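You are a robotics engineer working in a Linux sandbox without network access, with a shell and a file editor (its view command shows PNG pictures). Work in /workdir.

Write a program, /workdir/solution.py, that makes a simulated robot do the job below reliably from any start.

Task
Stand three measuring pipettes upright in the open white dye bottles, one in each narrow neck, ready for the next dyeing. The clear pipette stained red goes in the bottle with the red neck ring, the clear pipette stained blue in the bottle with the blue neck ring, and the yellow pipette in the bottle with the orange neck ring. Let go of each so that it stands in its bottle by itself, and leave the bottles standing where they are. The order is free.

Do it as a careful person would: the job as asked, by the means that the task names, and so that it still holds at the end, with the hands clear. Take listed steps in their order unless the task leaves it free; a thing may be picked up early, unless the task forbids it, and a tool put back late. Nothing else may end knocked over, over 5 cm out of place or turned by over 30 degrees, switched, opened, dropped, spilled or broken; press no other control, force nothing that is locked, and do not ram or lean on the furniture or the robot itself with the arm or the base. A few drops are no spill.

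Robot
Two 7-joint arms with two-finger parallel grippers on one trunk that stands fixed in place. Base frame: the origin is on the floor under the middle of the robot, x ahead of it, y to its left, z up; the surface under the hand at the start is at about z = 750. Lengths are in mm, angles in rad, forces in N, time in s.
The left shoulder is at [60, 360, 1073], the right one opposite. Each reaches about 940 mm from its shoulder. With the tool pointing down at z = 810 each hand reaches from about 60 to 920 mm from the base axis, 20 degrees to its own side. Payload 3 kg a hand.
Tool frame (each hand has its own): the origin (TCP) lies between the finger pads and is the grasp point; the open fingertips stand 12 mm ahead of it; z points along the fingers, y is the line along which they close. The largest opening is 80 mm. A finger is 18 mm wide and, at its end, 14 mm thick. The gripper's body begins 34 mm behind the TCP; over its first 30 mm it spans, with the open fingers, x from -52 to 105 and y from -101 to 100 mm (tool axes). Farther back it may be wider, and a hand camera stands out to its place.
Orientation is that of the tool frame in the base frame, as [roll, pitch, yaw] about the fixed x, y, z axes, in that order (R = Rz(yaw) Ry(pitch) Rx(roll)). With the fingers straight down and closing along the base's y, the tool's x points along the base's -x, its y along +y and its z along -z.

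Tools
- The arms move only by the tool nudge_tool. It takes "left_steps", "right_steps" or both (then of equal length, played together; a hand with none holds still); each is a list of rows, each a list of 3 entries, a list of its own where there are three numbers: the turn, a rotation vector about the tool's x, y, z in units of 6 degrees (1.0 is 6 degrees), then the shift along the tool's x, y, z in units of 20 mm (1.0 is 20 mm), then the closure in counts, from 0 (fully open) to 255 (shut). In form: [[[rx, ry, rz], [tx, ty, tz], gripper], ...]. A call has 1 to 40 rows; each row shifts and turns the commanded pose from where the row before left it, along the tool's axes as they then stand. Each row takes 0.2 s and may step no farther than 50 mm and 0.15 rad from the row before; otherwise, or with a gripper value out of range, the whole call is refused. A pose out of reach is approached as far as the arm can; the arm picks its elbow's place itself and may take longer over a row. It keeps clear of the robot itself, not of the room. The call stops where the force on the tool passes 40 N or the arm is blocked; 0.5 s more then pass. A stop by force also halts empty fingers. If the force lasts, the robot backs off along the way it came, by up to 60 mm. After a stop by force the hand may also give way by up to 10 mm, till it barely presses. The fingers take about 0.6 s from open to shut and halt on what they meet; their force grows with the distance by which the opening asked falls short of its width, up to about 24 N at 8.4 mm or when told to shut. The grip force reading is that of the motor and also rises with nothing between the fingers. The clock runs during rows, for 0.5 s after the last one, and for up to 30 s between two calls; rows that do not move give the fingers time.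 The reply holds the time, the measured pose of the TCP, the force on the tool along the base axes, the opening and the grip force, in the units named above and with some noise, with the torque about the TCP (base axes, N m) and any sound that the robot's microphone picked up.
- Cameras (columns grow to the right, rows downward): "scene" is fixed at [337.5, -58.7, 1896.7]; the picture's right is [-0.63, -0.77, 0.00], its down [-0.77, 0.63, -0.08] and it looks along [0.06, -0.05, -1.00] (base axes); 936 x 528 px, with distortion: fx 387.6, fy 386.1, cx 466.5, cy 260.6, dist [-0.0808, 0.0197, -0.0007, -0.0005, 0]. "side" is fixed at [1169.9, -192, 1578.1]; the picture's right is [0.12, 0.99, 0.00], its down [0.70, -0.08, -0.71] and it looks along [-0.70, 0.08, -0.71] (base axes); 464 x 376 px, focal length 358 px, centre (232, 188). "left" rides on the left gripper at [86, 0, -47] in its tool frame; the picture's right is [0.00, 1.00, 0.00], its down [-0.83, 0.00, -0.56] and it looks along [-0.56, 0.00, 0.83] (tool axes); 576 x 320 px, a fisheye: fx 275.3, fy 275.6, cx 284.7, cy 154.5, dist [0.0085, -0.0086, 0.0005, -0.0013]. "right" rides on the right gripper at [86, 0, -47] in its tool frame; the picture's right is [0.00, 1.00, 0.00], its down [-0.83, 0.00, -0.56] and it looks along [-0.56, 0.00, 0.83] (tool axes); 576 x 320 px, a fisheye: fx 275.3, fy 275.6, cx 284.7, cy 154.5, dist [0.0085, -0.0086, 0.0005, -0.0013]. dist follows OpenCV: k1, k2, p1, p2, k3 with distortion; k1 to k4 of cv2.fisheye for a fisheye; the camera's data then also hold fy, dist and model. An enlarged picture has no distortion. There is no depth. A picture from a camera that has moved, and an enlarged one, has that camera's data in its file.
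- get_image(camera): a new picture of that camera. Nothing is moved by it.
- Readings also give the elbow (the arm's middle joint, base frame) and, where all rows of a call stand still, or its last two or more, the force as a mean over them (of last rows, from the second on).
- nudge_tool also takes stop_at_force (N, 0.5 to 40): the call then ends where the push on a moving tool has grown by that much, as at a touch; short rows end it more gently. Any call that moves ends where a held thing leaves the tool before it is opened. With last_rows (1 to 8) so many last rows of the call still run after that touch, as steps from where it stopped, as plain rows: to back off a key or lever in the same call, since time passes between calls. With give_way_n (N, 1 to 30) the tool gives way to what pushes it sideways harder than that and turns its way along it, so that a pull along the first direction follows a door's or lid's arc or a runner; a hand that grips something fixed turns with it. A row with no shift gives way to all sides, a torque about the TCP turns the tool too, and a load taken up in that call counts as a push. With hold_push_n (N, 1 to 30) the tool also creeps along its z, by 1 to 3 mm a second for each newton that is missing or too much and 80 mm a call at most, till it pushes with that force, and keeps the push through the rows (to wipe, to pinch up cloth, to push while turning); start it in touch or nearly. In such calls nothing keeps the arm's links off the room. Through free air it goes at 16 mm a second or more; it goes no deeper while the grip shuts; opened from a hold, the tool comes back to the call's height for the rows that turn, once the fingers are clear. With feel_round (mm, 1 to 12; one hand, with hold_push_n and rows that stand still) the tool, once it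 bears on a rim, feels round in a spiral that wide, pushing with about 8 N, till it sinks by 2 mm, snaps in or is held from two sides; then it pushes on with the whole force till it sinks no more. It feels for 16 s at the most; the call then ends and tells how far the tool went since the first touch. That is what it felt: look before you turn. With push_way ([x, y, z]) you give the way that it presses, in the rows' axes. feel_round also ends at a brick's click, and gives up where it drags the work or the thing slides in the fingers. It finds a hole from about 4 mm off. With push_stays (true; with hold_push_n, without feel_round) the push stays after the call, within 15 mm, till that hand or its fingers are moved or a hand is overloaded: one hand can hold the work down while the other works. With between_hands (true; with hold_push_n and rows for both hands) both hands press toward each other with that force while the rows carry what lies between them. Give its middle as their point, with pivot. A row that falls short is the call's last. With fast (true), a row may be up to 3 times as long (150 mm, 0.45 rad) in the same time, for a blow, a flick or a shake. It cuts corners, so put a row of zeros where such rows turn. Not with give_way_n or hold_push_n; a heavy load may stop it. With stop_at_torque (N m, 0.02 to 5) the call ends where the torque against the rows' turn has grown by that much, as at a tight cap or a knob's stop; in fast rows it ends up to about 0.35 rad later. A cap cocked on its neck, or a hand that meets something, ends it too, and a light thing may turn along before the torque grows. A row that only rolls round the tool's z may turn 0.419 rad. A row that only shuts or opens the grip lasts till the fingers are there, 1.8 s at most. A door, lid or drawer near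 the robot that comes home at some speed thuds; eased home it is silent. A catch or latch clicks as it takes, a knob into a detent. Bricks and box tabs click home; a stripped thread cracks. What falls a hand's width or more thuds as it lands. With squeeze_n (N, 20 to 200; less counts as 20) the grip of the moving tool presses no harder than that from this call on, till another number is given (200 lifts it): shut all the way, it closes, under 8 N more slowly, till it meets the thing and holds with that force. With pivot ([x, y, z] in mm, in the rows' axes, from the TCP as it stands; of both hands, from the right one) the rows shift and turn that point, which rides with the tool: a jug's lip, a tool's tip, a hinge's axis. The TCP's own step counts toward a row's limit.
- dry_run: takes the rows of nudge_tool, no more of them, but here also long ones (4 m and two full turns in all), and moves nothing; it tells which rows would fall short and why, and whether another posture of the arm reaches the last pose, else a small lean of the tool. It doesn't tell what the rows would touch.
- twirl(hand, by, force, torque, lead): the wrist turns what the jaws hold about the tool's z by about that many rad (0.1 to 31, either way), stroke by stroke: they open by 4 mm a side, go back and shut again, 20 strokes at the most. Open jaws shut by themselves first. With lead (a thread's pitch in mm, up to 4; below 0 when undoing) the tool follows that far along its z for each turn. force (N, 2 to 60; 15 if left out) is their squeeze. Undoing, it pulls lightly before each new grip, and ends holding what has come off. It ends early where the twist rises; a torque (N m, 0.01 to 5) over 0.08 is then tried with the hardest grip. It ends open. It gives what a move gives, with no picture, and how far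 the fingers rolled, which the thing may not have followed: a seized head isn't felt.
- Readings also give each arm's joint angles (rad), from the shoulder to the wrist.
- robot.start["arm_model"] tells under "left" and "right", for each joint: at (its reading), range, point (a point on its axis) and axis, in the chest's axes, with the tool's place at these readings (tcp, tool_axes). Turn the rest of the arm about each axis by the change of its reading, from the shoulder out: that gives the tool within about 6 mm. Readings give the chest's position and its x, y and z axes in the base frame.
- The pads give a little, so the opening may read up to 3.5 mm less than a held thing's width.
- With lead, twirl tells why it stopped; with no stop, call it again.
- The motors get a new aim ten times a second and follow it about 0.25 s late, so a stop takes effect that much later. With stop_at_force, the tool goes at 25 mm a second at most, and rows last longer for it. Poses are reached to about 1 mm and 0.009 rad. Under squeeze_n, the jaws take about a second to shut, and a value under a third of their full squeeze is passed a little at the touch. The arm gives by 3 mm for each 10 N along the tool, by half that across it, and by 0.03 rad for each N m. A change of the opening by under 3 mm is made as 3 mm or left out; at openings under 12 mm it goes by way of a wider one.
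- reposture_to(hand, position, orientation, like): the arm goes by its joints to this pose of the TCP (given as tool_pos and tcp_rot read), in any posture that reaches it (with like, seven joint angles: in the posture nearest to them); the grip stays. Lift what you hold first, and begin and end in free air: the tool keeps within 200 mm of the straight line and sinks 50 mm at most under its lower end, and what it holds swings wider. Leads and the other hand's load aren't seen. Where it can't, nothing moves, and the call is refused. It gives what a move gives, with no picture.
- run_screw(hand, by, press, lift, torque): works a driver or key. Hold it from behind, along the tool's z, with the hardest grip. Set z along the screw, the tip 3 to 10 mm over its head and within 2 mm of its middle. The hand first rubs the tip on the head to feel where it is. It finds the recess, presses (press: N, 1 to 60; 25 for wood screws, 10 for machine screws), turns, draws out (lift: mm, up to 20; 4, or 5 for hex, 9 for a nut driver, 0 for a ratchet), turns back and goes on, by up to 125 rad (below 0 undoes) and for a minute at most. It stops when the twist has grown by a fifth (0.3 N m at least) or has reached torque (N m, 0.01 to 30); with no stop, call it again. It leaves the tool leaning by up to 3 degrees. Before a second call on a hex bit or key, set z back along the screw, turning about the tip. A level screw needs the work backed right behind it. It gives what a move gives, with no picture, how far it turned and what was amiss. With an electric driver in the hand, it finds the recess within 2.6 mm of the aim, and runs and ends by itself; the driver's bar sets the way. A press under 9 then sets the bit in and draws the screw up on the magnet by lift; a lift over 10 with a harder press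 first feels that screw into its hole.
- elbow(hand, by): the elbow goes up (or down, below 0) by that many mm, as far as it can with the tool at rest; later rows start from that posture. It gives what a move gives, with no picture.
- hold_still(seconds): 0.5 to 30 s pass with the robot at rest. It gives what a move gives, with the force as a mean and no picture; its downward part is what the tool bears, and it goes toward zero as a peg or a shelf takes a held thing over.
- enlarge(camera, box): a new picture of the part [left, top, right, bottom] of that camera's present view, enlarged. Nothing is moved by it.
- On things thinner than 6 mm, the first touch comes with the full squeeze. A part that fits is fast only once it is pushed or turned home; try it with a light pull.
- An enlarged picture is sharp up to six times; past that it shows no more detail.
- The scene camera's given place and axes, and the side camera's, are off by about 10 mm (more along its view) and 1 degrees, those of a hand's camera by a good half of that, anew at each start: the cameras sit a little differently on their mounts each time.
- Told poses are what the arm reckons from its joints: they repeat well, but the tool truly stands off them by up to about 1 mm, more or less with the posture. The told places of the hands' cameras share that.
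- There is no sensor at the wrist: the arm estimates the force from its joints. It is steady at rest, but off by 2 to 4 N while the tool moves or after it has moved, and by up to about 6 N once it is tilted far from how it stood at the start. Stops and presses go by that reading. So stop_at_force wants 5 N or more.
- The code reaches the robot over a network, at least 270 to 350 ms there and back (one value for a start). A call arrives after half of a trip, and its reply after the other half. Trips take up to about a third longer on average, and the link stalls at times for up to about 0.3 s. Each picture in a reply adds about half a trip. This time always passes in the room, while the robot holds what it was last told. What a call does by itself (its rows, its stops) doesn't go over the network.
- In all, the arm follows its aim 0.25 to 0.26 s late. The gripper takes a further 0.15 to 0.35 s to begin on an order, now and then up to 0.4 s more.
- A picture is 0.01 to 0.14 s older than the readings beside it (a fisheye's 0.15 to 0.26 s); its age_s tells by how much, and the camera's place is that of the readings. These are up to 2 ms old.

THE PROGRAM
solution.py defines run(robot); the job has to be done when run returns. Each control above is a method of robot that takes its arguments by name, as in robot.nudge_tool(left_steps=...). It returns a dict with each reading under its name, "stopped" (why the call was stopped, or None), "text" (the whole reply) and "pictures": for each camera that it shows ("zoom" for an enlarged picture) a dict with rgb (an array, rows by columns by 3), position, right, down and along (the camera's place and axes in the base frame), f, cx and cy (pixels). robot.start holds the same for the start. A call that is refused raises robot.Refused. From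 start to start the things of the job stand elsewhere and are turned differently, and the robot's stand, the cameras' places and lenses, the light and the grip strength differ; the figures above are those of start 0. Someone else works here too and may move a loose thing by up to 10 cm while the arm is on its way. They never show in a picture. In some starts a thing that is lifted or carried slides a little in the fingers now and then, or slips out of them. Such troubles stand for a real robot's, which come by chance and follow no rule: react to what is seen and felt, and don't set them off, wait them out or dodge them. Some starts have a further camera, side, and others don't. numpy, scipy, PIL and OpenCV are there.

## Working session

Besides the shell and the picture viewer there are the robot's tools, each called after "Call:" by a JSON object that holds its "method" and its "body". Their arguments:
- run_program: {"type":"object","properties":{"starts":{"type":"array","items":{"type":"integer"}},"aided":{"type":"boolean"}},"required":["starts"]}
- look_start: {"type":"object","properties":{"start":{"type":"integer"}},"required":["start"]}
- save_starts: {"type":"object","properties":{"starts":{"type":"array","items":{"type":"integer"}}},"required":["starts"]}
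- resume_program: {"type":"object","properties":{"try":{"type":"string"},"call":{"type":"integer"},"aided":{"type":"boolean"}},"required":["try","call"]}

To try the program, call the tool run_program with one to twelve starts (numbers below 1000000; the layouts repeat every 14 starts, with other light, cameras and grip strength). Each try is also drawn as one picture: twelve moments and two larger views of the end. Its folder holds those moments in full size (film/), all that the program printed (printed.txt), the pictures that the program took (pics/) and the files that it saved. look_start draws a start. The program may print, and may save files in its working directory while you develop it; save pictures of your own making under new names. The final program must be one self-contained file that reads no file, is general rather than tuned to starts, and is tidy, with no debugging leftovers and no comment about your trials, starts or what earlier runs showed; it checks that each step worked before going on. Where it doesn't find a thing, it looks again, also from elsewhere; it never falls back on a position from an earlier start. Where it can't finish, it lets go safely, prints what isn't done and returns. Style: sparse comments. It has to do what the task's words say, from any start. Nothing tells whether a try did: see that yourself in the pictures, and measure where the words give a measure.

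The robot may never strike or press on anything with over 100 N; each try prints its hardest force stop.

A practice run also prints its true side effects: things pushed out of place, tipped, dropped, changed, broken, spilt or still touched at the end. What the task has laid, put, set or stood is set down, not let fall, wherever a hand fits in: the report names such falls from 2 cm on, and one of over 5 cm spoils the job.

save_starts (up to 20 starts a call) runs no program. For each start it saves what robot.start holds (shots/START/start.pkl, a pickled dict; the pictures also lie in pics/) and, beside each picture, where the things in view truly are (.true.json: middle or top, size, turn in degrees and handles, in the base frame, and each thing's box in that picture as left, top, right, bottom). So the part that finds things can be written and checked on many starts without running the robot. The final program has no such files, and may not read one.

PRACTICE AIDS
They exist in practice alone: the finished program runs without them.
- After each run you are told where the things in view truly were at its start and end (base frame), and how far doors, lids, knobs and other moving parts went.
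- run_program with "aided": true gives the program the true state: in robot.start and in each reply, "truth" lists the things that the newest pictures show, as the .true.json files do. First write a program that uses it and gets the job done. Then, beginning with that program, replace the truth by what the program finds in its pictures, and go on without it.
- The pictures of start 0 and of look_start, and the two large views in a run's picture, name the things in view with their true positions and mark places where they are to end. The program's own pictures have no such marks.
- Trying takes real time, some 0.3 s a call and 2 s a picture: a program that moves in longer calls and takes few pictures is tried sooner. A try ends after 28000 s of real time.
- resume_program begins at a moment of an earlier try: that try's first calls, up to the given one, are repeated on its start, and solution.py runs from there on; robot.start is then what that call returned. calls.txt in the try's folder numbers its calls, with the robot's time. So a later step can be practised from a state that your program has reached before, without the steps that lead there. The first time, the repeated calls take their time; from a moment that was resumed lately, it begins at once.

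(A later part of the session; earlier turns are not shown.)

```bash
cd /workdir && cat src/10_base.py src/20_body.py src/30_view.py
```

```text
"""Stand the red, blue and yellow pipettes in their dye bottles. Lengths in mm, angles in rad."""
import collections
import contextlib
import itertools

import cv2
import numpy as np
from scipy import fft
from scipy.spatial.transform import Rotation

SIDES = ("left", "right")
OTHER = {"left": "right", "right": "left"}
UP = np.array([0.0, 0.0, 1.0])
TABLE = 750.0
rad = np.radians

# Pipette: radius against the place along its axis, from the tip (-74) to the bulb's end (74).
PROFILE = np.array([(-74, 1.1), (-66, 1.65), (-56, 2.8), (-48, 3.45), (-42, 3.7), (29, 3.7), (33, 5.1),
                    (36, 6.2), (40, 6.6), (66, 6.6), (70, 5.7), (73, 3.5), (74, 1.2)])
HALF = 74.0
BULB_FROM, BULB, CAP = 34.0, 54.0, 67.5

# Bottle: radii, and depths under its rim.
BOTTLE_HEIGHT, BOTTLE_DEPTH = 116.0, 112.0
BORE, NECK, RING, BODY = 11.6, 13.0, 15.6, 21.7
RING_DROP, SHOULDER_DROP = 17.3, 40.0

# By the pipette's colour: the hues of its stain, and of its bottle's ring, which is orange for the yellow one.
COLOURS = ("yellow", "red", "blue")
STAIN_HUES = {"red": (-40, 2), "blue": (188, 240), "yellow": (38, 76)}
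RING_HUES = {"red": (-30, 8), "blue": (198, 245), "yellow": (13, 38)}

# A squeeze on the bulb would squirt out the dye, so these are held by the stem till the tip is in the bottle.
WET = ("red", "blue")

# Handling: where the bulb is held, finger openings, the lengths of the short straight moves, and forces.
BULB_GRIP = 56.0
TAKING_OPENING, RELEASE_OPENING = 36.0, 48.0
APPROACH, HOVER, ENTRY = 24.0, 22.0, 40.0
RETREAT = np.array([(0, 0), (25, 0), (50, 0), (85, 30), (120, 60), (155, 90)])
SEATED = BOTTLE_DEPTH - 2
SQUEEZE, TOUCH, BUMP = 20, 6, 9
HANDOVER_COST = 2.0

Grip = collections.namedtuple("Grip", "cost p R inward opening load kind")
Hold = collections.namedtuple("Hold", "cost p R q depth")


class Setback(Exception):
    """A step did not work out; the caller looks again and plans anew."""


class NoWay(Setback):
    """A move was not made, since no free way leads there."""


def unit(v):
    v = np.asarray(v, float)
    return v / np.maximum(np.linalg.norm(v, axis=-1, keepdims=True), 1e-9)


def turn(vector):
    return Rotation.from_rotvec(vector).as_matrix()


def turn_between(a, b):
    normal = np.cross(a, b)
    return turn(unit(normal) * np.arctan2(np.linalg.norm(normal), np.dot(a, b)))


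def heading(azimuth, elevation=0.0):
    azimuth, elevation = np.broadcast_arrays(azimuth, elevation)
    return np.stack([np.cos(azimuth) * np.cos(elevation), np.sin(azimuth) * np.cos(elevation),
                     np.sin(elevation)], -1)


def across(axis):
    """Two unit vectors square to the axis, the first of them level."""
    first = unit(np.cross(UP if abs(axis[2]) < 0.95 else [1.0, 0.0, 0.0], axis))
    return first, np.cross(axis, first)


def grid(*ranges):
    return np.array(list(itertools.product(*ranges)), float)


def radius_at(u):
    return np.interp(u, *PROFILE.T)


class Rod:
    """A pipette's pose: its middle, and its axis from the tip to the bulb."""

    def __init__(self, middle, axis, score=0.0):
        self.middle, self.axis, self.score = np.asarray(middle, float), unit(axis), score

    def at(self, u):
        return self.middle + np.multiply.outer(u, self.axis)

    def place_of(self, point):
        return (point - self.middle) @ self.axis

    def to_tool(self, p, R):
        return Rod(R.T @ (self.middle - p), R.T @ self.axis, self.score)

    def from_tool(self, p, R):
        return Rod(p + R @ self.middle, R @ self.axis, self.score)

    def distance(self, other):
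        ends = np.array([-HALF, HALF])
        return np.linalg.norm(self.at(ends) - other.at(ends), axis=1).max()


# ---------------------------------------------------------------- the robot's body

def finger_boxes(opening):
    """Boxes are rows of (x0, x1, y0, y1, z0, z1) in the tool frame."""
    w = opening / 2
    one = np.array([(-9, 9, w, w + 14, -9, 12), (-10, 10, w + 6, w + 19, -12, -5),
                    (-11, 11, w + 7, w + 27, -34, -12)], float)
    return np.vstack([one, one[:, [0, 1, 3, 2, 4, 5]] * [1, 1, -1, -1, 1, 1]])


PALM_BOXES = np.array([(-21, 21, -102, 102, -108, -34), (-53, -21, -17, 17, -84, -34),
                       (72, 108, -17, 17, -88, -43), (21, 72, -7, 7, -98, -62),
                       (-36, 36, -100, 100, -160, -110), (-47, 47, -47, 47, -290, -100)], float)


def box_skin(boxes, step):
    points = []
    for box in boxes:
        ticks = [np.linspace(lo, hi, int(np.ceil((hi - lo) / step)) + 1) for lo, hi in box.reshape(3, 2)]
        cloud = grid(*ticks)
        points.append(cloud[((cloud == box[0::2]) | (cloud == box[1::2])).any(1)])
    return np.vstack(points)


def box_distance(points, boxes):
    out = np.maximum(np.maximum(boxes[:, 0::2] - points[..., None, :], points[..., None, :] - boxes[:, 1::2]), 0)
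    return np.linalg.norm(out, axis=-1).min(-1)


PALM_SKIN = np.vstack([box_skin(PALM_BOXES[:4], 9), box_skin(PALM_BOXES[4:], 30)])
HAND_BALLS = np.array([(0, y, -72, 44) for y in (-70, -25, 25, 70)] + [(0, y, -10, 26) for y in (-35, 0, 35)]
                      + [(88, 0, -65, 30), (0, -55, -120, 45), (0, 55, -120, 45)]
                      + [(0, 0, z, 52) for z in (-140, -190, -240)], float)


def finger_skin(opening, closed=None):
    """Points on the fingers, and with closed on all that they sweep while shutting so far."""
    openings = [opening] if closed is None else np.linspace(closed, opening, 3)
    return np.vstack([box_skin(finger_boxes(width), 4.5) for width in openings])


def hand_boxes(opening):
    return np.vstack([finger_boxes(opening), PALM_BOXES])


def place(p, R, points):
    """Tool-frame points in the base frame, for a batch of poses."""
    return p[:, None] + points @ R.transpose(0, 2, 1)


class Arm:
    def __init__(self, start, side):
        model = start["arm_model"][side]
        origin, axes = np.array(start["chest position"]), np.array(start["chest axes"])
        self.side = side
        self.zero = np.array(model["at"])
        self.low, self.high = np.array(model["range"]).T
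        self.points = np.array(model["point"]) @ axes + origin
        self.axes = unit(np.array(model["axis"]) @ axes)
        self.cross = np.array([np.cross(np.eye(3), a) for a in self.axes])
        self.tcp = np.array(model["tcp"]) @ axes + origin
        self.tool = Rotation.from_matrix((np.array(model["tool_axes"]) @ axes).T).as_matrix()
        self.shoulder, self.mast = self.points[0], (origin - 120 * axes[0])[:2]
        self.opening = 80.0
        self.load = None
        self.read(start)

    def read(self, reply):
        self.p = np.array(reply[self.side + "_tool_pos"], float)
        self.R = Rotation.from_euler("xyz", reply[self.side + "_tcp_rot"]).as_matrix()
        self.q = np.array(reply[self.side + "_joint angles"], float)
        self.width = reply[self.side + "_grip_width"]

    def holds(self):
        return self.opening == 0 and 3.5 < self.width < 2 * radius_at(BULB) + 4

    def held(self):
        return self.load.from_tool(self.p, self.R)

    def forward(self, q):
        """Tool places and turns, and the joints' points and axes, for a batch of postures."""
        q = np.atleast_2d(q)
        R, t = np.tile(np.eye(3), (len(q), 1, 1)), np.zeros((len(q), 3))
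        points, axes = [], []
        for i, K in enumerate(self.cross):
            points.append(R @ self.points[i] + t)
            axes.append(R @ self.axes[i])
            angle = (q[:, i] - self.zero[i])[:, None, None]
            R = R @ (np.eye(3) + np.sin(angle) * K + (1 - np.cos(angle)) * (K @ K))
            t = points[-1] - R @ self.points[i]
        return R @ self.tcp + t, R @ self.tool, np.stack(points, 1), np.stack(axes, 1)

    def inverse(self, p, R, q, rounds=50, margin=0.12):
        """Damped least squares from the postures q; gives the postures and whether they arrived."""
        q = np.array(q, float)
        low, high = self.low + margin, self.high - margin
        low[3] = max(low[3], 0.62)
        q = np.clip(q, low, high)
        p, R = np.broadcast_to(p, (len(q), 3)), np.broadcast_to(R, (len(q), 3, 3))
        busy = np.arange(len(q))
        for _ in range(rounds):
            now, turned, points, axes = self.forward(q[busy])
            error = np.hstack([(p[busy] - now) / 300,
                               Rotation.from_matrix(R[busy] @ turned.transpose(0, 2, 1)).as_rotvec()])
            far = np.linalg.norm(error, axis=1) > 1.5e-3
            busy, error = busy[far], error[far]
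            if not len(busy):
                break
            J = np.concatenate([np.cross(axes, now[:, None] - points) / 300, axes], 2)[far]
            pull = (J @ error[..., None])[..., 0]
            J = J * ~((q[busy] <= low) & (pull < 0) | (q[busy] >= high) & (pull > 0))[..., None]
            step = (J @ np.linalg.solve(J.transpose(0, 2, 1) @ J + 1e-3 * np.eye(6), error[..., None]))[..., 0]
            step *= np.minimum(1, 0.4 / (np.abs(step).max(1, keepdims=True) + 1e-9))
            q[busy] = np.clip(q[busy] + step, low, high)
        arrived = np.ones(len(q), bool)
        arrived[busy] = False
        return q, arrived

    def seeds(self, p, R):
        """For each pose, a few elbow-up postures that roughly face it."""
        wrist = p - 200 * R[:, :, 2] - self.shoulder
        facing = np.arctan2(wrist[:, 1], wrist[:, 0]) * np.sign(self.axes[0, 2])
        q = np.zeros((len(p), 4, 7)) + [0, 0.1, 0, 2.0, 0, 1.0, 0]
        q[:, :, 0] = facing[:, None]
        q[:, :, 6] = [-2.9, -0.8, 1.3, 0]
        q[:, 3] = self.q
        return q

    def strain(self, q):
        """How awkward postures are: near a joint's end, stretched, or with the elbow swung out."""
        room = np.minimum(q - self.low, self.high - q)
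        return ((np.maximum(0.5 - room, 0) ** 2).sum(1) * 8 + np.maximum(1.1 - q[:, 3], 0) ** 2 * 4
                + 0.25 * q[:, 2] ** 2 + 0.1 * q[:, 4] ** 2)

    def balls(self, q, with_load=False):
        """The arm, the hand and what it holds as spheres: centres for each posture, and radii."""
        p, R, points, axes = self.forward(q)
        shoulder, upper, elbow, wrist = (points[:, i] for i in (0, 2, 3, 4))
        links = [(shoulder - 280 * UP, 90), (shoulder - 150 * UP, 85), (shoulder - 65 * axes[:, 1], 85),
                 (shoulder + 65 * axes[:, 1], 85), ((shoulder + upper) / 2, 70), (upper, 70), (elbow, 80),
                 (0.7 * elbow + 0.3 * wrist, 70), (0.45 * elbow + 0.55 * wrist, 75), (0.22 * elbow + 0.78 * wrist, 80),
                 (wrist - 55 * axes[:, 5], 62), (wrist + 55 * axes[:, 5], 62)]
        hand = HAND_BALLS
        if with_load and self.load:
            hand = np.vstack([hand, np.column_stack([self.load.at(np.linspace(-HALF, HALF, 7)), np.full(7, 8)])])
        centres = np.concatenate([np.stack([c for c, _ in links], 1), place(p, R, hand[:, :3])], 1)
        return centres, np.concatenate([[r for _, r in links], hand[:, 3]])


# Where in the list of an arm's spheres the forearm, the hand and the load begin.
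FOREARM, HAND, LOAD = 6, 12, 12 + len(HAND_BALLS)


def arms_gap(arm, q, other, other_q, hands=True):
    """The least gap between the two arms; without hands, the one between the two hands is left out."""
    (a, ra), (b, rb) = arm.balls(q, with_load=True), other.balls(other_q, with_load=True)
    gaps = np.linalg.norm(a[:, :, None] - b[:, None], axis=-1) - ra[:, None] - rb
    if not hands:
        gaps[:, HAND:, HAND:] = np.inf
    return gaps.min((1, 2))


def own_gap(arm, q):
    """The least gap to the mast between the arms, and between the hand and its own arm's base and upper arm."""
    centres, radii = arm.balls(q)
    gaps = np.linalg.norm(centres[:, HAND:, None] - centres[:, None, :FOREARM], axis=-1)
    mast = np.linalg.norm(centres[..., :2] - arm.mast, axis=-1) - radii - 90
    return np.minimum((gaps - radii[HAND:, None] - radii[:FOREARM]).min((1, 2)), mast.min(1))


# ---------------------------------------------------------------- pictures

# Edge fields are kept as 16-bit numbers, with this for full strength.
FULL_EDGE = 30000


class Camera:
    """A hand's camera: where it is told to sit, and the corrections found by calibration."""

    def __init__(self, shot, arm):
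        self.lens = {key: shot[key] for key in ("f", "cx", "cy")}
        self.size = np.array(shot["rgb"].shape[1::-1])
        self.offset = arm.R.T @ (shot["position"] - arm.p)
        self.axes = arm.R.T @ np.column_stack([shot["right"], shot["down"], shot["along"]])
        self.axes = Rotation.from_matrix(self.axes).as_matrix()
        self.error = np.zeros(6)
        self.gains = np.ones(3)

    def corrected(self, position, axes):
        return position + axes @ self.error[:3], axes @ turn(self.error[3:])

    def box_round(self, arm, points, margin=0.0):
        """The square of the fisheye picture that holds these points."""
        d = (np.atleast_2d(points) - arm.p - arm.R @ self.offset) @ (arm.R @ self.axes)
        side = np.maximum(np.hypot(d[:, 0], d[:, 1]), 1e-6)
        pixels = d[:, :2] * (self.lens["f"] * np.arctan2(side, d[:, 2]) / side)[:, None]
        pixels += [self.lens["cx"], self.lens["cy"]]
        half = np.ptp(pixels, axis=0).max() / 2 + margin * self.lens["f"] / np.linalg.norm(d, axis=1).mean()
        half = np.clip(half, 40, self.size[1] / 2 - 12)
        middle = np.clip((pixels.min(0) + pixels.max(0)) / 2, half, self.size - half - 1)
        return [int(v) for v in (*(middle - half), *(middle + half))]


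class View:
    """An enlarged, and so undistorted, picture from a hand's camera."""

    def __init__(self, shot, camera, tool, opening):
        self.camera, self.raw = camera, shot["rgb"]
        self.f, self.centre = shot["f"], np.array([shot["cx"], shot["cy"]])
        self.told = np.array(shot["position"], float)
        self.told_axes = Rotation.from_matrix(
            np.column_stack([shot["right"], shot["down"], shot["along"]])).as_matrix()
        self.tool, self.opening = tool, opening
        self.settle()

    def settle(self):
        """Apply the camera's calibration."""
        self.position, self.axes = self.camera.corrected(self.told, self.told_axes)
        self.fields = {}
        self.seen = np.ones(self.raw.shape[:2], np.uint8)
        p, R = self.tool
        for box in finger_boxes(self.opening) + [-2, 2, 0, 2, 0, 2]:
            corners = self.project(p + grid(*box.reshape(3, 2)) @ R.T)
            cv2.fillConvexPoly(self.seen, cv2.convexHull(corners.astype(np.int32)), 0)

    @property
    def rgb(self):
        return self.raw * self.camera.gains.astype(np.float32)

    def project(self, points):
        d = (points - self.position) @ self.axes
        return self.centre + self.f * d[..., :2] / np.maximum(d[..., 2:], 1.0)

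    def rays(self, pixels):
        """Directions in the camera's own axes."""
        return unit(np.concatenate([(pixels - self.centre) / self.f, np.ones((len(pixels), 1))], 1))

    def pixel_size(self, point):
        return (point - self.position) @ self.axes[:, 2] / self.f

    def sample(self, image, points):
        return pick(image, self.project(points))

    def colours(self, points):
        return self.sample(self.raw, points) * self.camera.gains

    def shows(self, points):
        return self.sample(self.seen, points) > 0

    def edges(self, blur):
        """The edge field, smoothed over that many pixels."""
        blur = round(2 * blur) / 2
        if blur not in self.fields:
            field = edge_field(self.rgb) if blur == 0 else cv2.GaussianBlur(self.edges(0), (0, 0), blur)
            self.fields[blur] = field * self.seen[..., None]
        return self.fields[blur]

    def footprint(self, z):
        """The bounds (x0, y0, x1, y1) of what the picture shows of a level plane."""
        rays = self.rays(grid((0, self.raw.shape[1]), (0, self.raw.shape[0]))) @ self.axes.T
        corners = self.position + rays * ((z - self.position[2]) / np.minimum(rays[:, 2:], -0.25))
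        return np.concatenate([corners[:, :2].min(0), corners[:, :2].max(0)])

    def homography(self, z):
        """From x and y on a level plane to pixels."""
        K = np.array([[self.f, 0, self.centre[0]], [0, self.f, self.centre[1]], [0, 0, 1]])
        return K @ self.axes.T @ np.column_stack([[1, 0, 0], [0, 1, 0], z * UP - self.position])

    def flatten(self, image, bounds, z, cell):
        """The image as seen from above on a level plane; columns run along x and rows along y."""
        size = tuple(int(n) for n in (np.array(bounds[2:]) - bounds[:2]) / cell)
        return warp(image, self.homography(z) @ [[cell, 0, bounds[0]], [0, cell, bounds[1]], [0, 0, 1]], size)


def disc(radius):
    return cv2.getStructuringElement(cv2.MORPH_ELLIPSE, (2 * radius + 1, 2 * radius + 1))


def peaks(image, window, least, count):
    """Column and row of the highest local maxima."""
    y, x = np.nonzero((image == cv2.dilate(image, np.ones((window, window), np.uint8))) & (image > least))
    return np.column_stack([x, y])[np.argsort(-image[y, x])[:count]]


def warp(image, source_of, size):
    return cv2.warpPerspective(image, source_of, size, flags=cv2.INTER_LINEAR | cv2.WARP_INVERSE_MAP)


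def pick(image, pixels):
    """The image's values at these pixels; zero outside."""
    flat = pixels.reshape(-1, 2).astype(np.float32)
    padded = np.vstack([flat, np.zeros((-len(flat) % 1024, 2), np.float32)]).reshape(-1, 1024, 2)
    values = cv2.remap(image, padded, None, cv2.INTER_LINEAR)
    return values.reshape(-1, *image.shape[2:])[:len(flat)].reshape(pixels.shape[:-1] + image.shape[2:])


def edge_field(rgb):
    """For each pixel the doubled angle of the colour gradient, as a vector that saturates at FULL_EDGE."""
    field, energy = np.zeros(rgb.shape[:2] + (2,), np.float32), np.zeros(rgb.shape[:2], np.float32)
    for channel in np.moveaxis(rgb, 2, 0):
        smooth = cv2.GaussianBlur(np.sqrt(channel + 8) * 16, (0, 0), 0.9)
        gx, gy = (cv2.Sobel(smooth, cv2.CV_32F, *order, scale=1 / 8) for order in ((1, 0), (0, 1)))
        field[..., 0] += gx * gx - gy * gy
        field[..., 1] += 2 * gx * gy
        energy += gx * gx + gy * gy
    floor = max(8 * np.percentile(energy[energy > 0], 30), 4.0)
    field *= FULL_EDGE / (cv2.dilate(energy, disc(2)) + floor)[..., None]
    return field.astype(np.int16)
```

```bash
cd /workdir && cat src/70_plans.py
```

```text
# ---------------------------------------------------------------- choosing grips and poses

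def grips_on(rod, u, slant, roll, flip):
    """Tool poses that pinch the pipette at u, and the ways of approach square to it.

    At no slant the fingers point along the pipette to its tip, with no roll they come from above,
    and with a positive flip the camera is on the tip's side."""
    u, slant, roll, flip = (np.asarray(part, float)[:, None] for part in np.broadcast_arrays(u, slant, roll, flip))
    level, upper = across(rod.axis)
    inward = -np.cos(roll) * upper - np.sin(roll) * level
    z = np.sin(slant) * inward - np.cos(slant) * rod.axis
    x = -flip * (np.sin(slant) * rod.axis + np.cos(slant) * inward)
    return rod.at(u[:, 0]), np.stack([x, np.cross(z, x), z], -1), inward


def poses_holding(load, middles, axes, spins):
    """Tool poses that give a held pipette these middles and axes, each with its spin about the axis."""
    middles, axes, spins = np.broadcast_arrays(middles, axes, np.asarray(spins)[:, None])
    R = turn(axes * spins) @ np.array([turn_between(load.axis, axis) for axis in axes])
    return middles - R @ load.middle, R


def by_stem(load):
    return load.place_of(np.zeros(3)) < BULB_FROM + 4


def way_out(load):
    """Places in the tool frame along which the open hand leaves the pipette: straight back, then slanting up."""
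    return RETREAT @ np.array([unit(load.axis * load.axis[2] - UP), load.axis])


def hands_gap(p, R):
    """The gap between one hand and the other at these poses in its tool frame, with the fingers open or shut."""
    fingers = np.vstack([finger_boxes(TAKING_OPENING), finger_boxes(6)])
    skin, boxes = np.vstack([box_skin(PALM_BOXES, 45), box_skin(fingers, 14)]), np.vstack([PALM_BOXES, fingers])
    return np.minimum(box_distance(place(p, R, skin), boxes), box_distance((skin - p[:, None]) @ R, boxes)).min(1)


def second_grips(load, least_gap):
    """Where the other hand can take a held pipette by its bulb: poses in the holder's tool frame, and costs."""
    rolls = rad(np.arange(0, 360, 30))
    u, slant, roll, flip = np.vstack([grid((58, 66), [0], rolls, [1]), grid((60, 66), [rad(40)], rolls, (1, -1))]).T
    level, upper = across(load.axis)
    p, R, inward = grips_on(load, u, slant, np.arctan2(level[1], upper[1]) + roll, flip)
    p -= 7 * np.sin(slant)[:, None] * inward
    gaps = np.min([hands_gap(p - shift, R) - np.linalg.norm(shift, axis=-1) / 20
                   for shift in (40 * R[:, :, 2], 18 * R[:, :, 2], *way_out(load))], axis=0)
    cost = 0.5 * np.abs(np.sin(roll)) + 0.3 * slant + 0.04 * (u - 58) + 0.1 * np.maximum(16 - gaps, 0)
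    return [part[gaps > least_gap] for part in (p, R, cost)]


class Planner(Body):
    """Chooses among sampled poses by cost; after setbacks the costs are jittered so that other ones get a turn."""

    def __init__(self, robot):
        super().__init__(robot)
        self.jitter = 0.0

    def shaken(self, cost):
        return cost + self.jitter * self.random.random(cost.shape)

    def working_postures(self, arm, p, R):
        q, cost = self.postures(arm, p, R)
        return q, np.where(self.link_room(arm, q) > 5, cost, np.inf)

    def plan_standing(self, arm, load, colour):
        """The best pose with the pipette on the bottle's floor or, if it is held by the stem, part way in."""
        depth, slack = (ENTRY, ENTRY - 14) if by_stem(load) else (SEATED, 12)
        p, R = poses_holding(load, self.terrain.bottles[colour] + (HALF - depth) * UP, UP, rad(np.arange(0, 360, 15)))
        short = np.maximum(3 - self.skin_room(p, R, finger_skin(RELEASE_OPENING, 6), 2), 0)
        for shift in way_out(load)[:None if by_stem(load) else 1]:
            short = np.maximum(short, 6 - self.skin_room(p + R @ shift, R, PALM_SKIN, 6))
        p, R, short = (part[short < slack] for part in (p + short[:, None] * UP, R, short))
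        if not len(p):
            return None
        q, cost = self.working_postures(arm, p, R)
        cost[~arm.inverse(p + 135 * UP, R, q)[1]] = np.inf
        cost += 0.05 * np.clip(15 - self.skin_room(p, R, PALM_SKIN, 20), 0, 20) + 2 * short / slack
        crowding = 450 - np.linalg.norm((p - 200 * R[:, :, 2] - self.other(arm).shoulder)[:, :2], axis=1)
        cost += np.maximum(crowding, 0) / 200
        cost += np.clip(np.linalg.norm(R - arm.R, axis=(1, 2)), 0, 0.3) * (load is arm.load)
        return self.best_hold(arm, load, colour, map(Hold, self.shaken(cost), p, R, q, depth - short))

    def plan_offer(self, arm, load, colour):
        """The best pose for passing the pipette to the other hand in free air."""
        x, z, lean, spins = grid((450, 550), (TABLE + 260, TABLE + 330), rad([0, 30, 55]), rad(np.arange(0, 360, 30))).T
        axes = heading(-np.sign(arm.shoulder[1]) * np.pi / 2, np.pi / 2 - lean)
        p, R = poses_holding(load, np.column_stack([x, 0 * x, z]), axes, spins)
        q, cost = self.postures(arm, p, R)
        cost = np.where(self.room(arm, q) > 14, cost + (z - z.min()) / 200, np.inf)
        return self.best_hold(arm, load, colour, map(Hold, self.shaken(cost), p, R, q, itertools.repeat(None)))

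    def best_hold(self, arm, load, colour, holds):
        """The cheapest of these; for a pipette held by the stem the other hand's taking it counts too."""
        holds = sorted((hold for hold in holds if hold.cost < np.inf), key=lambda hold: hold.cost)
        if not holds or not by_stem(load):
            return next(iter(holds), None)
        best, grips = None, self.taking_grips(arm, load, colour, holds[0].depth)
        for hold in holds:
            if best and hold.cost > best.cost - 1:
                break
            taking = self.plan_taking(arm, load, hold, grips)
            if taking and (not best or hold.cost + taking.cost < best.cost):
                best = hold._replace(cost=hold.cost + taking.cost)
        return best

    def taking_grips(self, giver, load, colour, depth):
        """The other hand's grips on the bulb; away from the bottle they bear the cost of getting there.

        A pipette that is not yet in the fingers may come to sit otherwise, so it needs more room."""
        p, R, cost = second_grips(load, 6 if load is giver.load else 9)
        if depth is None:
            loads = [load.to_tool(*pose) for pose in zip(p, R)]
            kinds = [tuple(taken.axis.round(1)) for taken in loads]
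            onward = {kind: self.standing_cost(self.other(giver), taken, colour)
                      for kind, taken in dict(zip(kinds, loads)).items()}
            cost = cost + [onward[kind] for kind in kinds]
        return p, R, cost

    def plan_taking(self, giver, load, hold, grips):
        """The pose in which the other hand takes the bulb from the giver, who then backs out of its way."""
        taker = self.other(giver)
        path = hold.p + way_out(load) @ hold.R.T
        out, reached = giver.inverse(path[[2, -1]], hold.R, [hold.q] * 2)
        if (not len(grips[2]) or not reached.all() or own_gap(giver, out).min() < 0
                or self.link_room(giver, out).min() < 5 or self.skin_room(path, hold.R[None], PALM_SKIN, 6).min() < 4):
            return None
        p, R = hold.p + grips[0] @ hold.R.T, hold.R @ grips[1]
        q, cost = self.postures(taker, p, R)
        seated = p if hold.depth is None else p - (SEATED - hold.depth) * UP
        low, reached = taker.inverse(seated, R, q, rounds=12)
        high, reached_high = taker.inverse(p - 100 * R[:, :, 2], R, q, rounds=12)
        gap = np.min([arms_gap(taker, own, giver, other[None], hands=False)
                      for own, other in ((q, hold.q), (high, hold.q), (q, out[0]), (q, out[1]))], axis=0)
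        clear = (reached & reached_high & (gap > 15) & (self.link_room(taker, low) > 5)
                 & (self.skin_room(seated, R, PALM_SKIN, 6) > 6))
        cost = self.shaken(np.where(clear, cost + grips[2] + np.maximum(50 - gap, 0) / 50, np.inf))
        best = cost.argmin()
        return Hold(cost[best], p[best], R[best], q[best], hold.depth) if cost[best] < np.inf else None

    def standing_cost(self, arm, load, colour):
        """What it costs to stand the pipette, allowing that a bulb may pitch a little in the fingers."""
        if by_stem(load):
            plan = (self.plan_standing if colour in WET else self.plan_offer)(arm, load, colour)
            return plan.cost + HANDOVER_COST if plan else np.inf
        spins = turn(np.outer(rad([0, -8, 8]), [0, 1, 0]))
        plans = [self.plan_standing(arm, load.from_tool(np.zeros(3), spin), colour) for spin in spins]
        return np.mean([plan.cost if plan else 8.0 for plan in plans]) if plans[0] else np.inf

    def swivels_freely(self, rod, u, skew):
        """Whether the pipette has room to turn on the table about the place u."""
        places = np.arange(-HALF, HALF + 1, 4.0)
        swept = rod.at(u) + (rod.at(places) - rod.at(u)) @ turn(np.outer(np.linspace(0, -skew, 16), UP))
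        return self.terrain.clearance(swept, 10).min() > -4

    def free_grips(self, rod, wet, offset):
        """Grips on a lying pipette that leave the hand clear; one that is skewed swivels it as the fingers shut."""
        lying = rod.at(BULB)[2] < TABLE + 13
        rolls = rad([0, -4, 4] if lying else [0, -12, 12, -24, 24, -36, 36])
        rows = grid(np.arange(-48, 13, 10), rad([60, 68, 76, 90, 105, 120]), rolls, (1, -1))
        if not wet:
            rows = np.vstack([rows, grid([BULB_GRIP], rad([30, 45, 60, 75, 90]), rolls, (1, -1))])
        rows += offset
        u, slant, roll, _ = rows.T
        centres, square, square_inward = grips_on(rod, *rows.T)
        styles = [(34.0, 0.0, 0.0), (24.0, 0.0, 0.2 if wet else 0.5)]
        if lying:
            styles += [(34 + 0.3 * abs(skew), rad(skew), 0.5 + abs(skew) / 30) for skew in (-42, -30, -15, 15, 30, 42)]
        found = []
        for opening, skew, surcharge in styles:
            R, inward = turn(skew * UP) @ square, square_inward @ turn(skew * UP).T
            skin = np.vstack([finger_skin(opening), finger_skin(2 * radius_at(BULB))])
            needed, wanted = ((gap - self.skin_room(centres, R, skin, reach)) / -inward[:, 2]
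                              for gap, reach in ((0.5, 2), (4, 6)))
            shallow = np.maximum(needed, np.clip(wanted, 0, 5))
            bite = 12 * np.sin(slant) + 9 * np.abs(np.cos(slant)) - shallow
            p = centres - shallow[:, None] * inward
            for i in np.nonzero(bite > np.where(u > BULB_FROM, 3.8, 2.4))[0]:
                path, turns = p[i] - np.outer((0, APPROACH / 2, APPROACH), inward[i]), np.tile(R[i], (3, 1, 1))
                load = rod.to_tool(centres[i] - shallow[i] * square_inward[i], square[i])
                if (self.skin_room(path, turns, PALM_SKIN, 4).min() < 3
                        or self.skin_room(path[1:], turns[1:], skin, 2).min() < 1
                        or box_distance(load.at(np.linspace(-HALF, HALF, 38)), PALM_BOXES).min() < 10
                        or skew and not self.swivels_freely(rod, u[i], skew)):
                    continue
                tight = (np.clip(10 - self.skin_room(path[:1], turns[:1], PALM_SKIN, 12)[0], 0, 15) / 15
                         + np.clip(wanted[i] - shallow[i], 0, 10) / 7)
                cost = surcharge + tight + 0.25 * max(8 - bite[i], 0) + 1.5 * roll[i] ** 2
                found.append(Grip(cost, p[i], R[i], inward[i], opening, load, tuple(rows[i, [0, 1, 3]])))
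        return found

    def rank_grips(self, rod, colour, offset=0.0):
        """Rows of (cost up to the bottle, own cost, hand, grip, posture), the cheapest first."""
        grips, options = self.free_grips(rod, colour in WET, offset), []
        for arm in self.arms.values() if grips else ():
            p, R, inward = (np.array(part) for part in zip(*((g.p, g.R, g.inward) for g in grips)))
            q, cost = self.working_postures(arm, p, R)
            cost[~arm.inverse(p - APPROACH * inward, R, q, rounds=20)[1]] = np.inf
            cost = self.shaken(cost + [grip.cost for grip in grips])
            options += [(cost[i], arm, grips[i], q[i]) for i in np.nonzero(np.isfinite(cost))[0]]
        onward, rows = {}, []
        options.sort(key=lambda option: option[0] + HANDOVER_COST * by_stem(option[2].load))
        for cost, arm, grip, q in options:
            key = arm.side, grip.kind
            alike = sum(side == arm.side and kind[1:] == grip.kind[1:] and known < np.inf
                        for (side, kind), known in onward.items())
            least = cost + (HANDOVER_COST + 1) * by_stem(grip.load)
            if key not in onward and alike < 2 and least < min((row[0] for row in rows), default=np.inf):
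                onward[key] = self.standing_cost(arm, grip.load, colour)
            rows.append((cost + onward.get(key, np.inf), cost, arm, grip, q))
        return sorted(rows, key=lambda row: row[:2])

    def plan_grip(self, rod, colour):
        """The hand, the grip and the posture above it that lead to the bottle most easily.

        If no sampled grip leads there, those between the samples are tried; failing that, any grip will do."""
        makeshifts = []
        for roll, slant, u in grid(rad([0, 6]), rad([0, -4]), (0, 5)):
            for cost, _, arm, grip, q in self.rank_grips(rod, colour, (u, slant, roll, 0))[:25]:
                arm.load = grip.load
                posture = self.standoff(arm, grip.p - APPROACH * grip.inward, grip.R, q, UP)
                arm.load = None
                if posture is not None and self.route(arm, posture) is not None:
                    if cost < np.inf:
                        return arm, grip, posture
                    makeshifts.append((arm, grip, posture))
                    break
        if not makeshifts:
            raise Setback("neither hand finds room for a grip on the pipette")
        return makeshifts[0]

    def free_sites(self, count):
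        """Middles and axes for a pipette on bare table beyond the bottles, with room for a hand to take it again."""
        terrain, front = self.terrain, min(rim[0] for rim in self.terrain.bottles.values()) - BODY
        middles = self.random.uniform((front, -450, TABLE), (front + 450, 450, TABLE), (20000, 3))
        axes = heading(self.random.uniform(0, 2 * np.pi, len(middles)), rad(2))
        frames = np.stack([axes, np.cross(UP, axes)], 1)
        own, palm = (middles[:, None] + points @ frames
                     for points in (grid(np.linspace(-HALF, HALF, 9), [0]), grid((0, BULB), range(-100, 101, 25))))
        rough = terrain.heights(20)[terrain.cells(own)].max(1) - TABLE - 6
        crowded = terrain.heights(30)[terrain.cells(palm)].max(1) - TABLE - 35
        cost = np.maximum(rough, 0) / 2 + np.clip(crowded, 0, 20) / 3 + 100 * (own[..., 0].min(1) < front)
        few = np.argsort(cost)[:count]
        return middles[few], axes[few], cost[few]

    def layings(self, arm):
        """Poses with the held pipette low over free sites, each with a posture in free air above it."""
        middles, axes, site_cost = self.free_sites(100)
        site, spins, rise = grid(range(len(middles)), rad(np.arange(0, 360, 20)), (0, 0.15)).T
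        site = site.astype(int)
        p, R = poses_holding(arm.load, middles[site], unit(axes[site] + np.outer(rise, UP)), spins)
        lift = -np.min([self.skin_room(p, R, arm.load.at(np.arange(-HALF, HALF + 1, 4.0)), 10) - 4,
                        self.skin_room(p, R, finger_skin(30, 6), 4) - 1,
                        self.skin_room(p, R, PALM_SKIN, 10) - 4], axis=0)
        few = np.argsort(site_cost[site] + lift / 4)[:200]
        site, lift, p, R = site[few], lift[few], p[few] + lift[few, None] * UP, R[few]
        q, cost = self.working_postures(arm, p, R)
        cost += site_cost[site] + lift / 4
        while np.isfinite(cost).any():
            i = cost.argmin()
            cost[site == site[i]] = np.inf
            posture = self.standoff(arm, p[i], R[i], q[i], UP)
            if posture is not None and self.route(arm, posture) is not None:
                yield p[i], R[i], posture

    def plan_laying(self, arm, colour):
        """The best way to lay the held pipette down, if possible so that it can be taken on to its bottle."""
        options = list(itertools.islice(self.layings(arm), 8))
        if not options:
            raise Setback("the hand reaches no free place to lay the pipette")
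        for p, R, posture in options:
            laid = arm.load.from_tool(p, R)
            laid = Rod(np.append(laid.middle[:2], TABLE + 6), laid.axis * [1, 1, 0])
            if any(np.isfinite(row[0]) for row in self.rank_grips(laid, colour)):
                return p, R, posture
        return options[0]
```

```bash
cd /workdir && cat src/75_look.py src/80_job.py
```

```text
# ---------------------------------------------------------------- looking for things

# For the left hand, mirrored for the right: x and y of the spot looked at, azimuth, tilt and spin of the camera.
SURVEY = ((420, 230, 0, 5, 0), (430, 20, 90, 15, 60), (780, 30, 0, 25, 20), (790, 290, 30, 12, -30),
          (600, 170, 180, 25, 120))


def sight_blocked(arm, eyes, points):
    """For each eye and each point, whether this arm hides it."""
    lines = points[:, None] + np.linspace(0.03, 1, 30)[:, None] * (eyes[:, None, None] - points[:, None])
    centres, radii = arm.balls(arm.q[None])
    links = np.linalg.norm(lines[..., None, :] - centres[0, :HAND], axis=-1) - radii[:HAND]
    gaps = np.minimum(box_distance((lines - arm.p) @ arm.R, hand_boxes(arm.width)), links.min(-1))
    return gaps.min(2) < 4


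class Observer(Planner):
    """Keeps what the hands' cameras have shown: the bottles, the terrain and the likely places of the pipettes."""

    def __init__(self, robot):
        super().__init__(robot)
        self.calibration = Calibration(list(self.cameras.values()))
        self.sightings = {colour: [] for colour in COLOURS}
        self.surveys = 0

    def free_arms(self, point):
        """The empty hands, the one nearer to the point first."""
        arms = [arm for arm in self.arms.values() if not arm.load]
        return sorted(arms, key=lambda arm: np.linalg.norm(arm.shoulder - point))

    def survey(self):
        """Look over the whole table, each time from somewhat different places."""
        views, spread = [], min(self.surveys, 1)
        self.surveys += 1
        for arm in self.free_arms(-UP):
            self.park(self.other(arm))
            mirror, own = np.sign(arm.shoulder[1]), []
            for row in SURVEY:
                x, y, azimuth, tilt, spin = row + spread * self.random.normal(0, (50, 50, 40, 5, 10))
                target = np.array([x, mirror * y, TABLE + 20])
                eyes = target - np.outer((440, 490), heading(rad(-mirror * azimuth), rad(tilt - 90)))
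                spins = rad(-mirror * (spin + np.array([0, -15, 15, -40, 40])))
                if self.look_from(arm, target, eyes, np.array([0.0, 2.0]), spins):
                    own.append(self.snap(arm, target, 230))
            if own:
                balance_colours(self.cameras[arm.side], own)
            views += own
        if len(views) < 3:
            raise Setback("the cameras cannot get over the table")
        self.calibration.add(views)
        self.terrain.bottles.update(find_bottles(views))
        rods = find_rods(views)
        self.sightings = {colour: stained(views, rods, colour)[:2] for colour in COLOURS}
        self.terrain.work = [rods[0].middle for rods in self.sightings.values() if rods]
        self.terrain.measure(views, np.array([640.0, 0.0]), 600)

    def note_bottles(self, views):
        """Take over the bottles' places from these views; gives the colours of those seen."""
        known = self.terrain.bottles
        found = {colour: rim for colour, rim in find_bottles(views).items()
                 if np.linalg.norm(rim - known.get(colour, rim)) < 140}
        known.update(found)
        self.terrain.changed()
        return set(found)

    def views_round(self, target):
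        """Pictures of a spot on the table from round about it."""
        views = []
        azimuth, tilt, distance = grid(rad(np.arange(0, 360, 30)), rad([8, 20, 30]), (320, 390)).T
        sights = heading(azimuth, np.pi / 2 - tilt)
        for arm in self.free_arms(target):
            self.park(self.other(arm))
            while len(views) < 6:
                cost = self.shaken((distance - 320) / 100 + 2 * np.abs(tilt - rad(22)))
                for view in views:
                    apart = np.linalg.norm(sights - unit(view.position - target), axis=1)
                    cost = cost + np.interp(apart, (0.15, 0.25, 0.55), (50, 4, 0))
                few = np.argsort(cost)[:min((cost < 20).sum(), 36)]
                if not self.look_from(arm, target, target + (distance[:, None] * sights)[few], cost[few]):
                    break
                views.append(self.snap(arm, target, 170))
            if len(views) >= 3:
                return views
        raise Setback("the cameras cannot get round the place")

    def seek_bottle(self, colour):
        """Look for a bottle round its last place and, failing that, over the whole table."""
        rim = self.terrain.bottles[colour]
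        views = self.views_round(rim - 50 * UP)
        if colour in self.note_bottles(views):
            self.terrain.measure(views, rim, 190)
        else:
            self.survey()

    def locate(self, colour):
        """The pipette's pose from close by, with the terrain round it."""
        if not self.sightings[colour] or colour not in self.terrain.bottles:
            self.survey()
        if colour not in self.terrain.bottles:
            raise Setback("its bottle is not in sight")
        sightings = self.sightings[colour]
        while sightings:
            guess = sightings.pop(0)
            target = guess.at(CAP) - 50 * unit(guess.axis * [1, 1, 0])
            views = self.views_round(target)
            self.calibration.add(views)
            self.note_bottles(views)
            rods = [rod for rod in stained(views, find_rods(views, target), colour) if rod.score > 0.42]
            sightings[:0] = rods[:1]
            if rods and rods[0].score > 0.62 and np.linalg.norm(rods[0].at(CAP - 50) - target) < 45:
                self.terrain.work.append(rods[0].middle)
                self.terrain.mark(colour, filled=False)
                self.terrain.measure(views, target, 190, rods[:1])
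                self.terrain.leave_out(rods[0])
                return rods[0]
            if rods and rods[0].distance(guess) < 10:
                sightings.pop(0)
        raise Setback("the pipette is not in sight")

    def still_there(self, arm, rod):
        """Whether the hand's own camera sees the pipette where it lay."""
        view = self.snap(arm, rod.at(np.array([-HALF, HALF])), 40)
        shown = OUTLINE[view.shows(rod.at(OUTLINE[:, 0]))]
        return len(shown) > 30 and stray(view, rod, shown) < 5

    def watch(self, arm, points, sideways, reserved=(), earlier=()):
        """Two more pictures from round a line of points, best along sideways, keeping the other arm's postures free."""
        target, line = points.mean(0), points[-1] - points[0]
        azimuth, elevation, distance = grid(rad(np.arange(0, 360, 15)), rad([25, 38, 52]), (270, 340)).T
        sights = heading(azimuth, elevation)
        eyes = target + distance[:, None] * sights
        stretch = np.maximum(np.linalg.norm(eyes - arm.shoulder, axis=1) - 650, 0)
        own = self.shaken(6 * sight_blocked(self.other(arm), eyes, points).mean(1) + elevation
                          + (distance - 270) / 200 + stretch / 100)
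        views = list(earlier)
        for weight in (2, 1):
            cost = own + weight * (1 - np.abs(sights @ sideways))
            for view in views:
                planes = unit(np.cross(line, sights)), unit(np.cross(line, view.position - target))
                cost += np.interp(np.linalg.norm(np.cross(*planes), axis=1), (0.3, 0.5, 0.8), (20, 3, 0))
            order = np.argsort(cost)
            if not any(self.look_from(arm, target, eyes[few], cost[few], reserved=reserved)
                       for few in (order[:36], order[36:100])):
                raise NoWay(f"the {arm.side} camera finds no place to watch from")
            views.append(self.snap(arm, points, 60))
        return views

    def measure_load(self, arm, views):
        """Find how the pipette sits in the fingers."""
        self.check_hold(arm)
        load = fit_load(views, arm)
        if load.score < 0.2:
            raise Setback("the pipette does not show clearly in the fingers")
        arm.load = load

    def check_entry(self, arm, rim):
        """See from the other hand that the bottle and the pipette over it are still in line."""
        self.check_hold(arm)
        view = self.snap(self.other(arm), np.array([rim - 10 * UP, arm.held().at(BULB_FROM)]), 60)
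        seen, support = fit_bottle([view], rim, 1.0)
        moved = support < 0.2 or np.linalg.norm(np.cross(seen - rim, unit(rim - view.position))) > 3
        if moved and not sight_blocked(arm, view.position[None], rim[None]).any():
            raise Setback("the bottle has moved")
        outline = free_part(OUTLINE, arm.load)
        points = arm.held().at(outline[:, 0])
        outline = outline[(points[:, 2] > rim[2] + 3) & ~sight_blocked(arm, view.position[None], points)[0]]
        if len(outline) > 20 and stray(view, arm.held(), outline) > 4:
            raise Setback("the pipette has shifted in the fingers")

    def check_hold(self, arm):
        if not arm.holds():
            raise Setback("the pipette is not in the fingers")

    def stands(self, colour):
        """Whether the pictures show a bulb rising from this pipette's bottle; a faint one is looked at again."""
        rims = self.terrain.bottles
        if colour not in rims:
            return False
        arm, views = self.free_arms(rims[colour])[0], []
        self.park(self.other(arm))
        for enough in (0.4, 0.28):
            views = self.watch(arm, rims[colour] + np.outer((-20, 0, 20, 40), UP), np.zeros(3), earlier=views)
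            if colour in self.note_bottles(views) and fit_standing(views, rims[colour]).score > enough:
                self.terrain.mark(colour, filled=True)
                return True
        return False


# ---------------------------------------------------------------- the job

class Job(Observer):
    def pick(self, colour):
        """Take the pipette from where it lies; gives the hand that holds it."""
        rod = self.locate(colour)
        for arm in self.arms.values():
            self.park(arm)
        arm, grip, posture = self.plan_grip(rod, colour)
        before = grip.p - APPROACH * grip.inward
        self.grip(arm, grip.opening)
        self.swing(arm, posture)
        self.approach(arm, before + 50 * UP, grip.R)
        if not self.still_there(arm, rod):
            raise Setback("the pipette is not where it lay")
        self.approach(arm, before, grip.R)
        self.reach_in(arm, grip, feel=rod.at(BULB)[2] < TABLE + 13)
        self.grip(arm, 0)
        self.check_hold(arm)
        arm.load, self.sightings[colour] = grip.load, []
        self.withdraw(arm)
        self.check_hold(arm)
        return arm

    def approach(self, arm, p, R):
        if not self.slide(arm, p, R, touch=BUMP):
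            raise Setback(f"the {arm.side} hand met something on its way")

    def reach_in(self, arm, grip, feel):
        """Bring the open fingers round the pipette; with feel they find the table by touch and stop just over it."""
        for _ in range(2):
            if self.slide(arm, grip.p + 6 * feel * grip.inward, grip.R, step=2.0, touch=TOUCH) and not feel:
                return
            if (grip.p - arm.p) @ grip.inward < 3.5:
                self.slide(arm, arm.p - 1.2 * grip.inward, grip.R)
                return
        raise Setback("the fingers met something beside the pipette")

    def come_in(self, arm, p, R, q, way=UP):
        """Go through free air to a place that way off this pose, and from there straight to it."""
        posture = self.standoff(arm, p, R, q, way)
        if posture is None:
            raise NoWay(f"the {arm.side} hand has no room to come in")
        self.swing(arm, posture)
        self.approach(arm, p, R)

    def hover(self, arm, colour):
        """Hold the pipette upright with its tip over the rim; gives the pose that it is to be lowered to."""
        plan = self.plan_standing(arm, arm.load, colour)
        if not plan:
            raise Setback("the hands have no room at the bottle")
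        above = plan.p + (plan.depth + HOVER) * UP
        if np.linalg.norm(above - arm.p) < 40 and np.trace(arm.R.T @ plan.R) > 2.85:
            self.approach(arm, above, plan.R)
        else:
            self.park(self.other(arm))
            self.withdraw(arm)
            self.come_in(arm, above, plan.R, plan.q)
        return plan

    def aim(self, arm, colour):
        """Hover and correct till the other hand sees the pipette in line with the neck; gives the way down."""
        for _ in range(5):
            plan = self.hover(arm, colour)
            self.check_hold(arm)
            points = self.terrain.bottles[colour] + np.outer((-10, 0, 20, 45, 70, 95), UP)
            if by_stem(arm.load):
                points = np.vstack([points[:3], arm.held().at(np.array([-50, 35, 55, HALF]))])
            views = self.watch(self.other(arm), points, arm.R[:, 1], [plan.q, (plan.q + arm.q) / 2])
            self.measure_load(arm, views)
            if colour not in self.note_bottles(views):
                self.park(self.other(arm))
                self.withdraw(arm)
                self.seek_bottle(colour)
                continue
            misses = arm.held().at(np.array([-HALF, HALF])) - self.terrain.bottles[colour]
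            descent, room = misses[0, 2] + plan.depth, arm.p[2] - plan.p[2]
            way = -np.append(misses[:, :2].mean(0), min(descent, room))
            in_line = np.linalg.norm(misses[:, :2], axis=1).max() < 4 and misses[0, 2] > 8 and descent < room + 6
            if in_line and self.best_hold(arm, arm.load, colour, [plan._replace(p=arm.p + way, R=arm.R)]):
                return way
        raise Setback("the pipette does not come to rest over the neck")

    def offer(self, arm, colour):
        """Hold the pipette out in free air, and measure how it sits in the fingers."""
        self.park(self.other(arm))
        plan = self.plan_offer(arm, arm.load, colour)
        if not plan:
            raise Setback("the hands find no way to pass the pipette")
        self.swing(arm, plan.q)
        self.check_hold(arm)
        self.measure_load(arm, self.watch(self.other(arm), arm.held().at(np.arange(-50, 71, 20)), arm.R[:, 1]))

    def hand_over(self, giver, colour, depth=None):
        """In free air, or with the tip that deep in the bottle, the other hand takes the bulb; gives that hand."""
        taker, load = self.other(giver), giver.load
        plan = self.plan_taking(giver, load, Hold(0.0, giver.p, giver.R, giver.q, depth),
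                                self.taking_grips(giver, load, colour, depth))
        if not plan:
            raise Setback("the other hand does not reach the bulb")
        back, path = -plan.R[:, 2], giver.p + way_out(load) @ giver.R.T
        self.grip(taker, TAKING_OPENING)
        try:
            self.come_in(taker, plan.p, plan.R, plan.q, back)
            self.check_hold(giver)
            self.grip(taker, 0)
            self.check_hold(taker)
        except Setback:
            self.grip(taker, TAKING_OPENING)
            self.withdraw(taker, back)
            self.park(taker)
            raise
        taker.load = giver.held().to_tool(taker.p, taker.R)
        self.let_go(giver, TAKING_OPENING)
        self.slide(giver, path[2], touch=BUMP)
        self.slide(giver, path[-1], step=15.0)
        self.withdraw(giver)
        self.park(giver)
        return taker

    def stand(self, arm, colour):
        """Lower the held pipette onto its bottle's floor and let go."""
        way = self.aim(arm, colour)
        rim, bottom, R = self.terrain.bottles[colour], arm.p + way, arm.R

        def depth():
            return rim[2] - arm.held().at(-HALF)[2]

        for stop in (-6, ENTRY):
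            self.approach(arm, np.append(bottom[:2], max(bottom[2], arm.p[2] + depth() - stop)), R)
            self.check_entry(arm, rim)
        if by_stem(arm.load):
            arm = self.hand_over(arm, colour, depth())
            bottom, R = arm.p - (SEATED - depth()) * UP, arm.R
        self.check_hold(arm)
        if not self.slide(arm, bottom, R, touch=BUMP) and arm.p[2] - bottom[2] > 15:
            raise Setback("the pipette met something in the bottle")
        self.let_go(arm, RELEASE_OPENING)
        self.slide(arm, arm.p + 70 * UP, R, step=15.0)
        self.terrain.mark(colour, filled=True)
        self.withdraw(arm)

    def let_go(self, arm, opening):
        self.grip(arm, opening)
        arm.load = None

    def put_down(self, arm, colour):
        """Lay the held pipette on a free part of the table."""
        self.park(self.other(arm))
        p, R, posture = self.plan_laying(arm, colour)
        self.swing(arm, posture)
        self.slide(arm, p, R, touch=TOUCH)
        self.sightings[colour] = [arm.held()]
        self.let_go(arm, 30.0)
        self.withdraw(arm)

    def recover(self, setback):
        """Open the hands that have lost their hold and bring both into free air; where a way was barred, park them."""
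        for arm in self.arms.values():
            if arm.opening == 0 and not (arm.load and arm.holds()):
                self.let_go(arm, 30.0)
            self.withdraw(arm)
        if isinstance(setback, NoWay):
            for arm in self.arms.values():
                self.park(arm)

    def holder(self):
        return next((arm for arm in self.arms.values() if arm.load), None)

    def place(self, colour):
        """One attempt at a pipette, from wherever the last one ended."""
        arm = self.holder() or self.pick(colour)
        if self.standing_cost(arm, arm.load, colour) == np.inf:
            self.put_down(arm, colour)
            arm = self.pick(colour)
        if by_stem(arm.load) and colour not in WET:
            self.offer(arm, colour)
            arm = self.hand_over(arm, colour)
        self.stand(arm, colour)

    def attempt(self, colour, step, *arguments):
        """Run a step and give its answer; after a setback, clear the hands and give False."""
        try:
            return step(*arguments) is not False
        except Setback as setback:
            print(f"{colour} pipette: {setback}")
            with contextlib.suppress(Setback):
                self.recover(setback)
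            return False

    def deliver(self, colour, boldness):
        """Try a few times to stand one pipette, and end with empty hands."""
        for tries in range(3):
            self.jitter = 0.5 * (tries + boldness)
            if self.attempt(colour, self.place, colour):
                break
            if not self.holder() and not self.sightings[colour] and self.attempt(colour, self.stands, colour):
                break
        for _ in range(4):
            if self.holder():
                self.attempt(colour, self.put_down, self.holder(), colour)

    def work(self):
        missing = COLOURS
        for boldness in range(4):
            for colour in missing:
                if not self.holder():
                    self.deliver(colour, boldness)
            self.jitter = 0.0
            missing = [colour for colour in COLOURS if not self.attempt(colour, self.stands, colour)]
            if not missing:
                break
        for arm in self.arms.values():
            with contextlib.suppress(Setback):
                self.park(arm)
        for colour in missing:
            print(f"Not done: the {colour} pipette is not seen standing in its bottle.")


def run(robot):
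    Job(robot).work()
```

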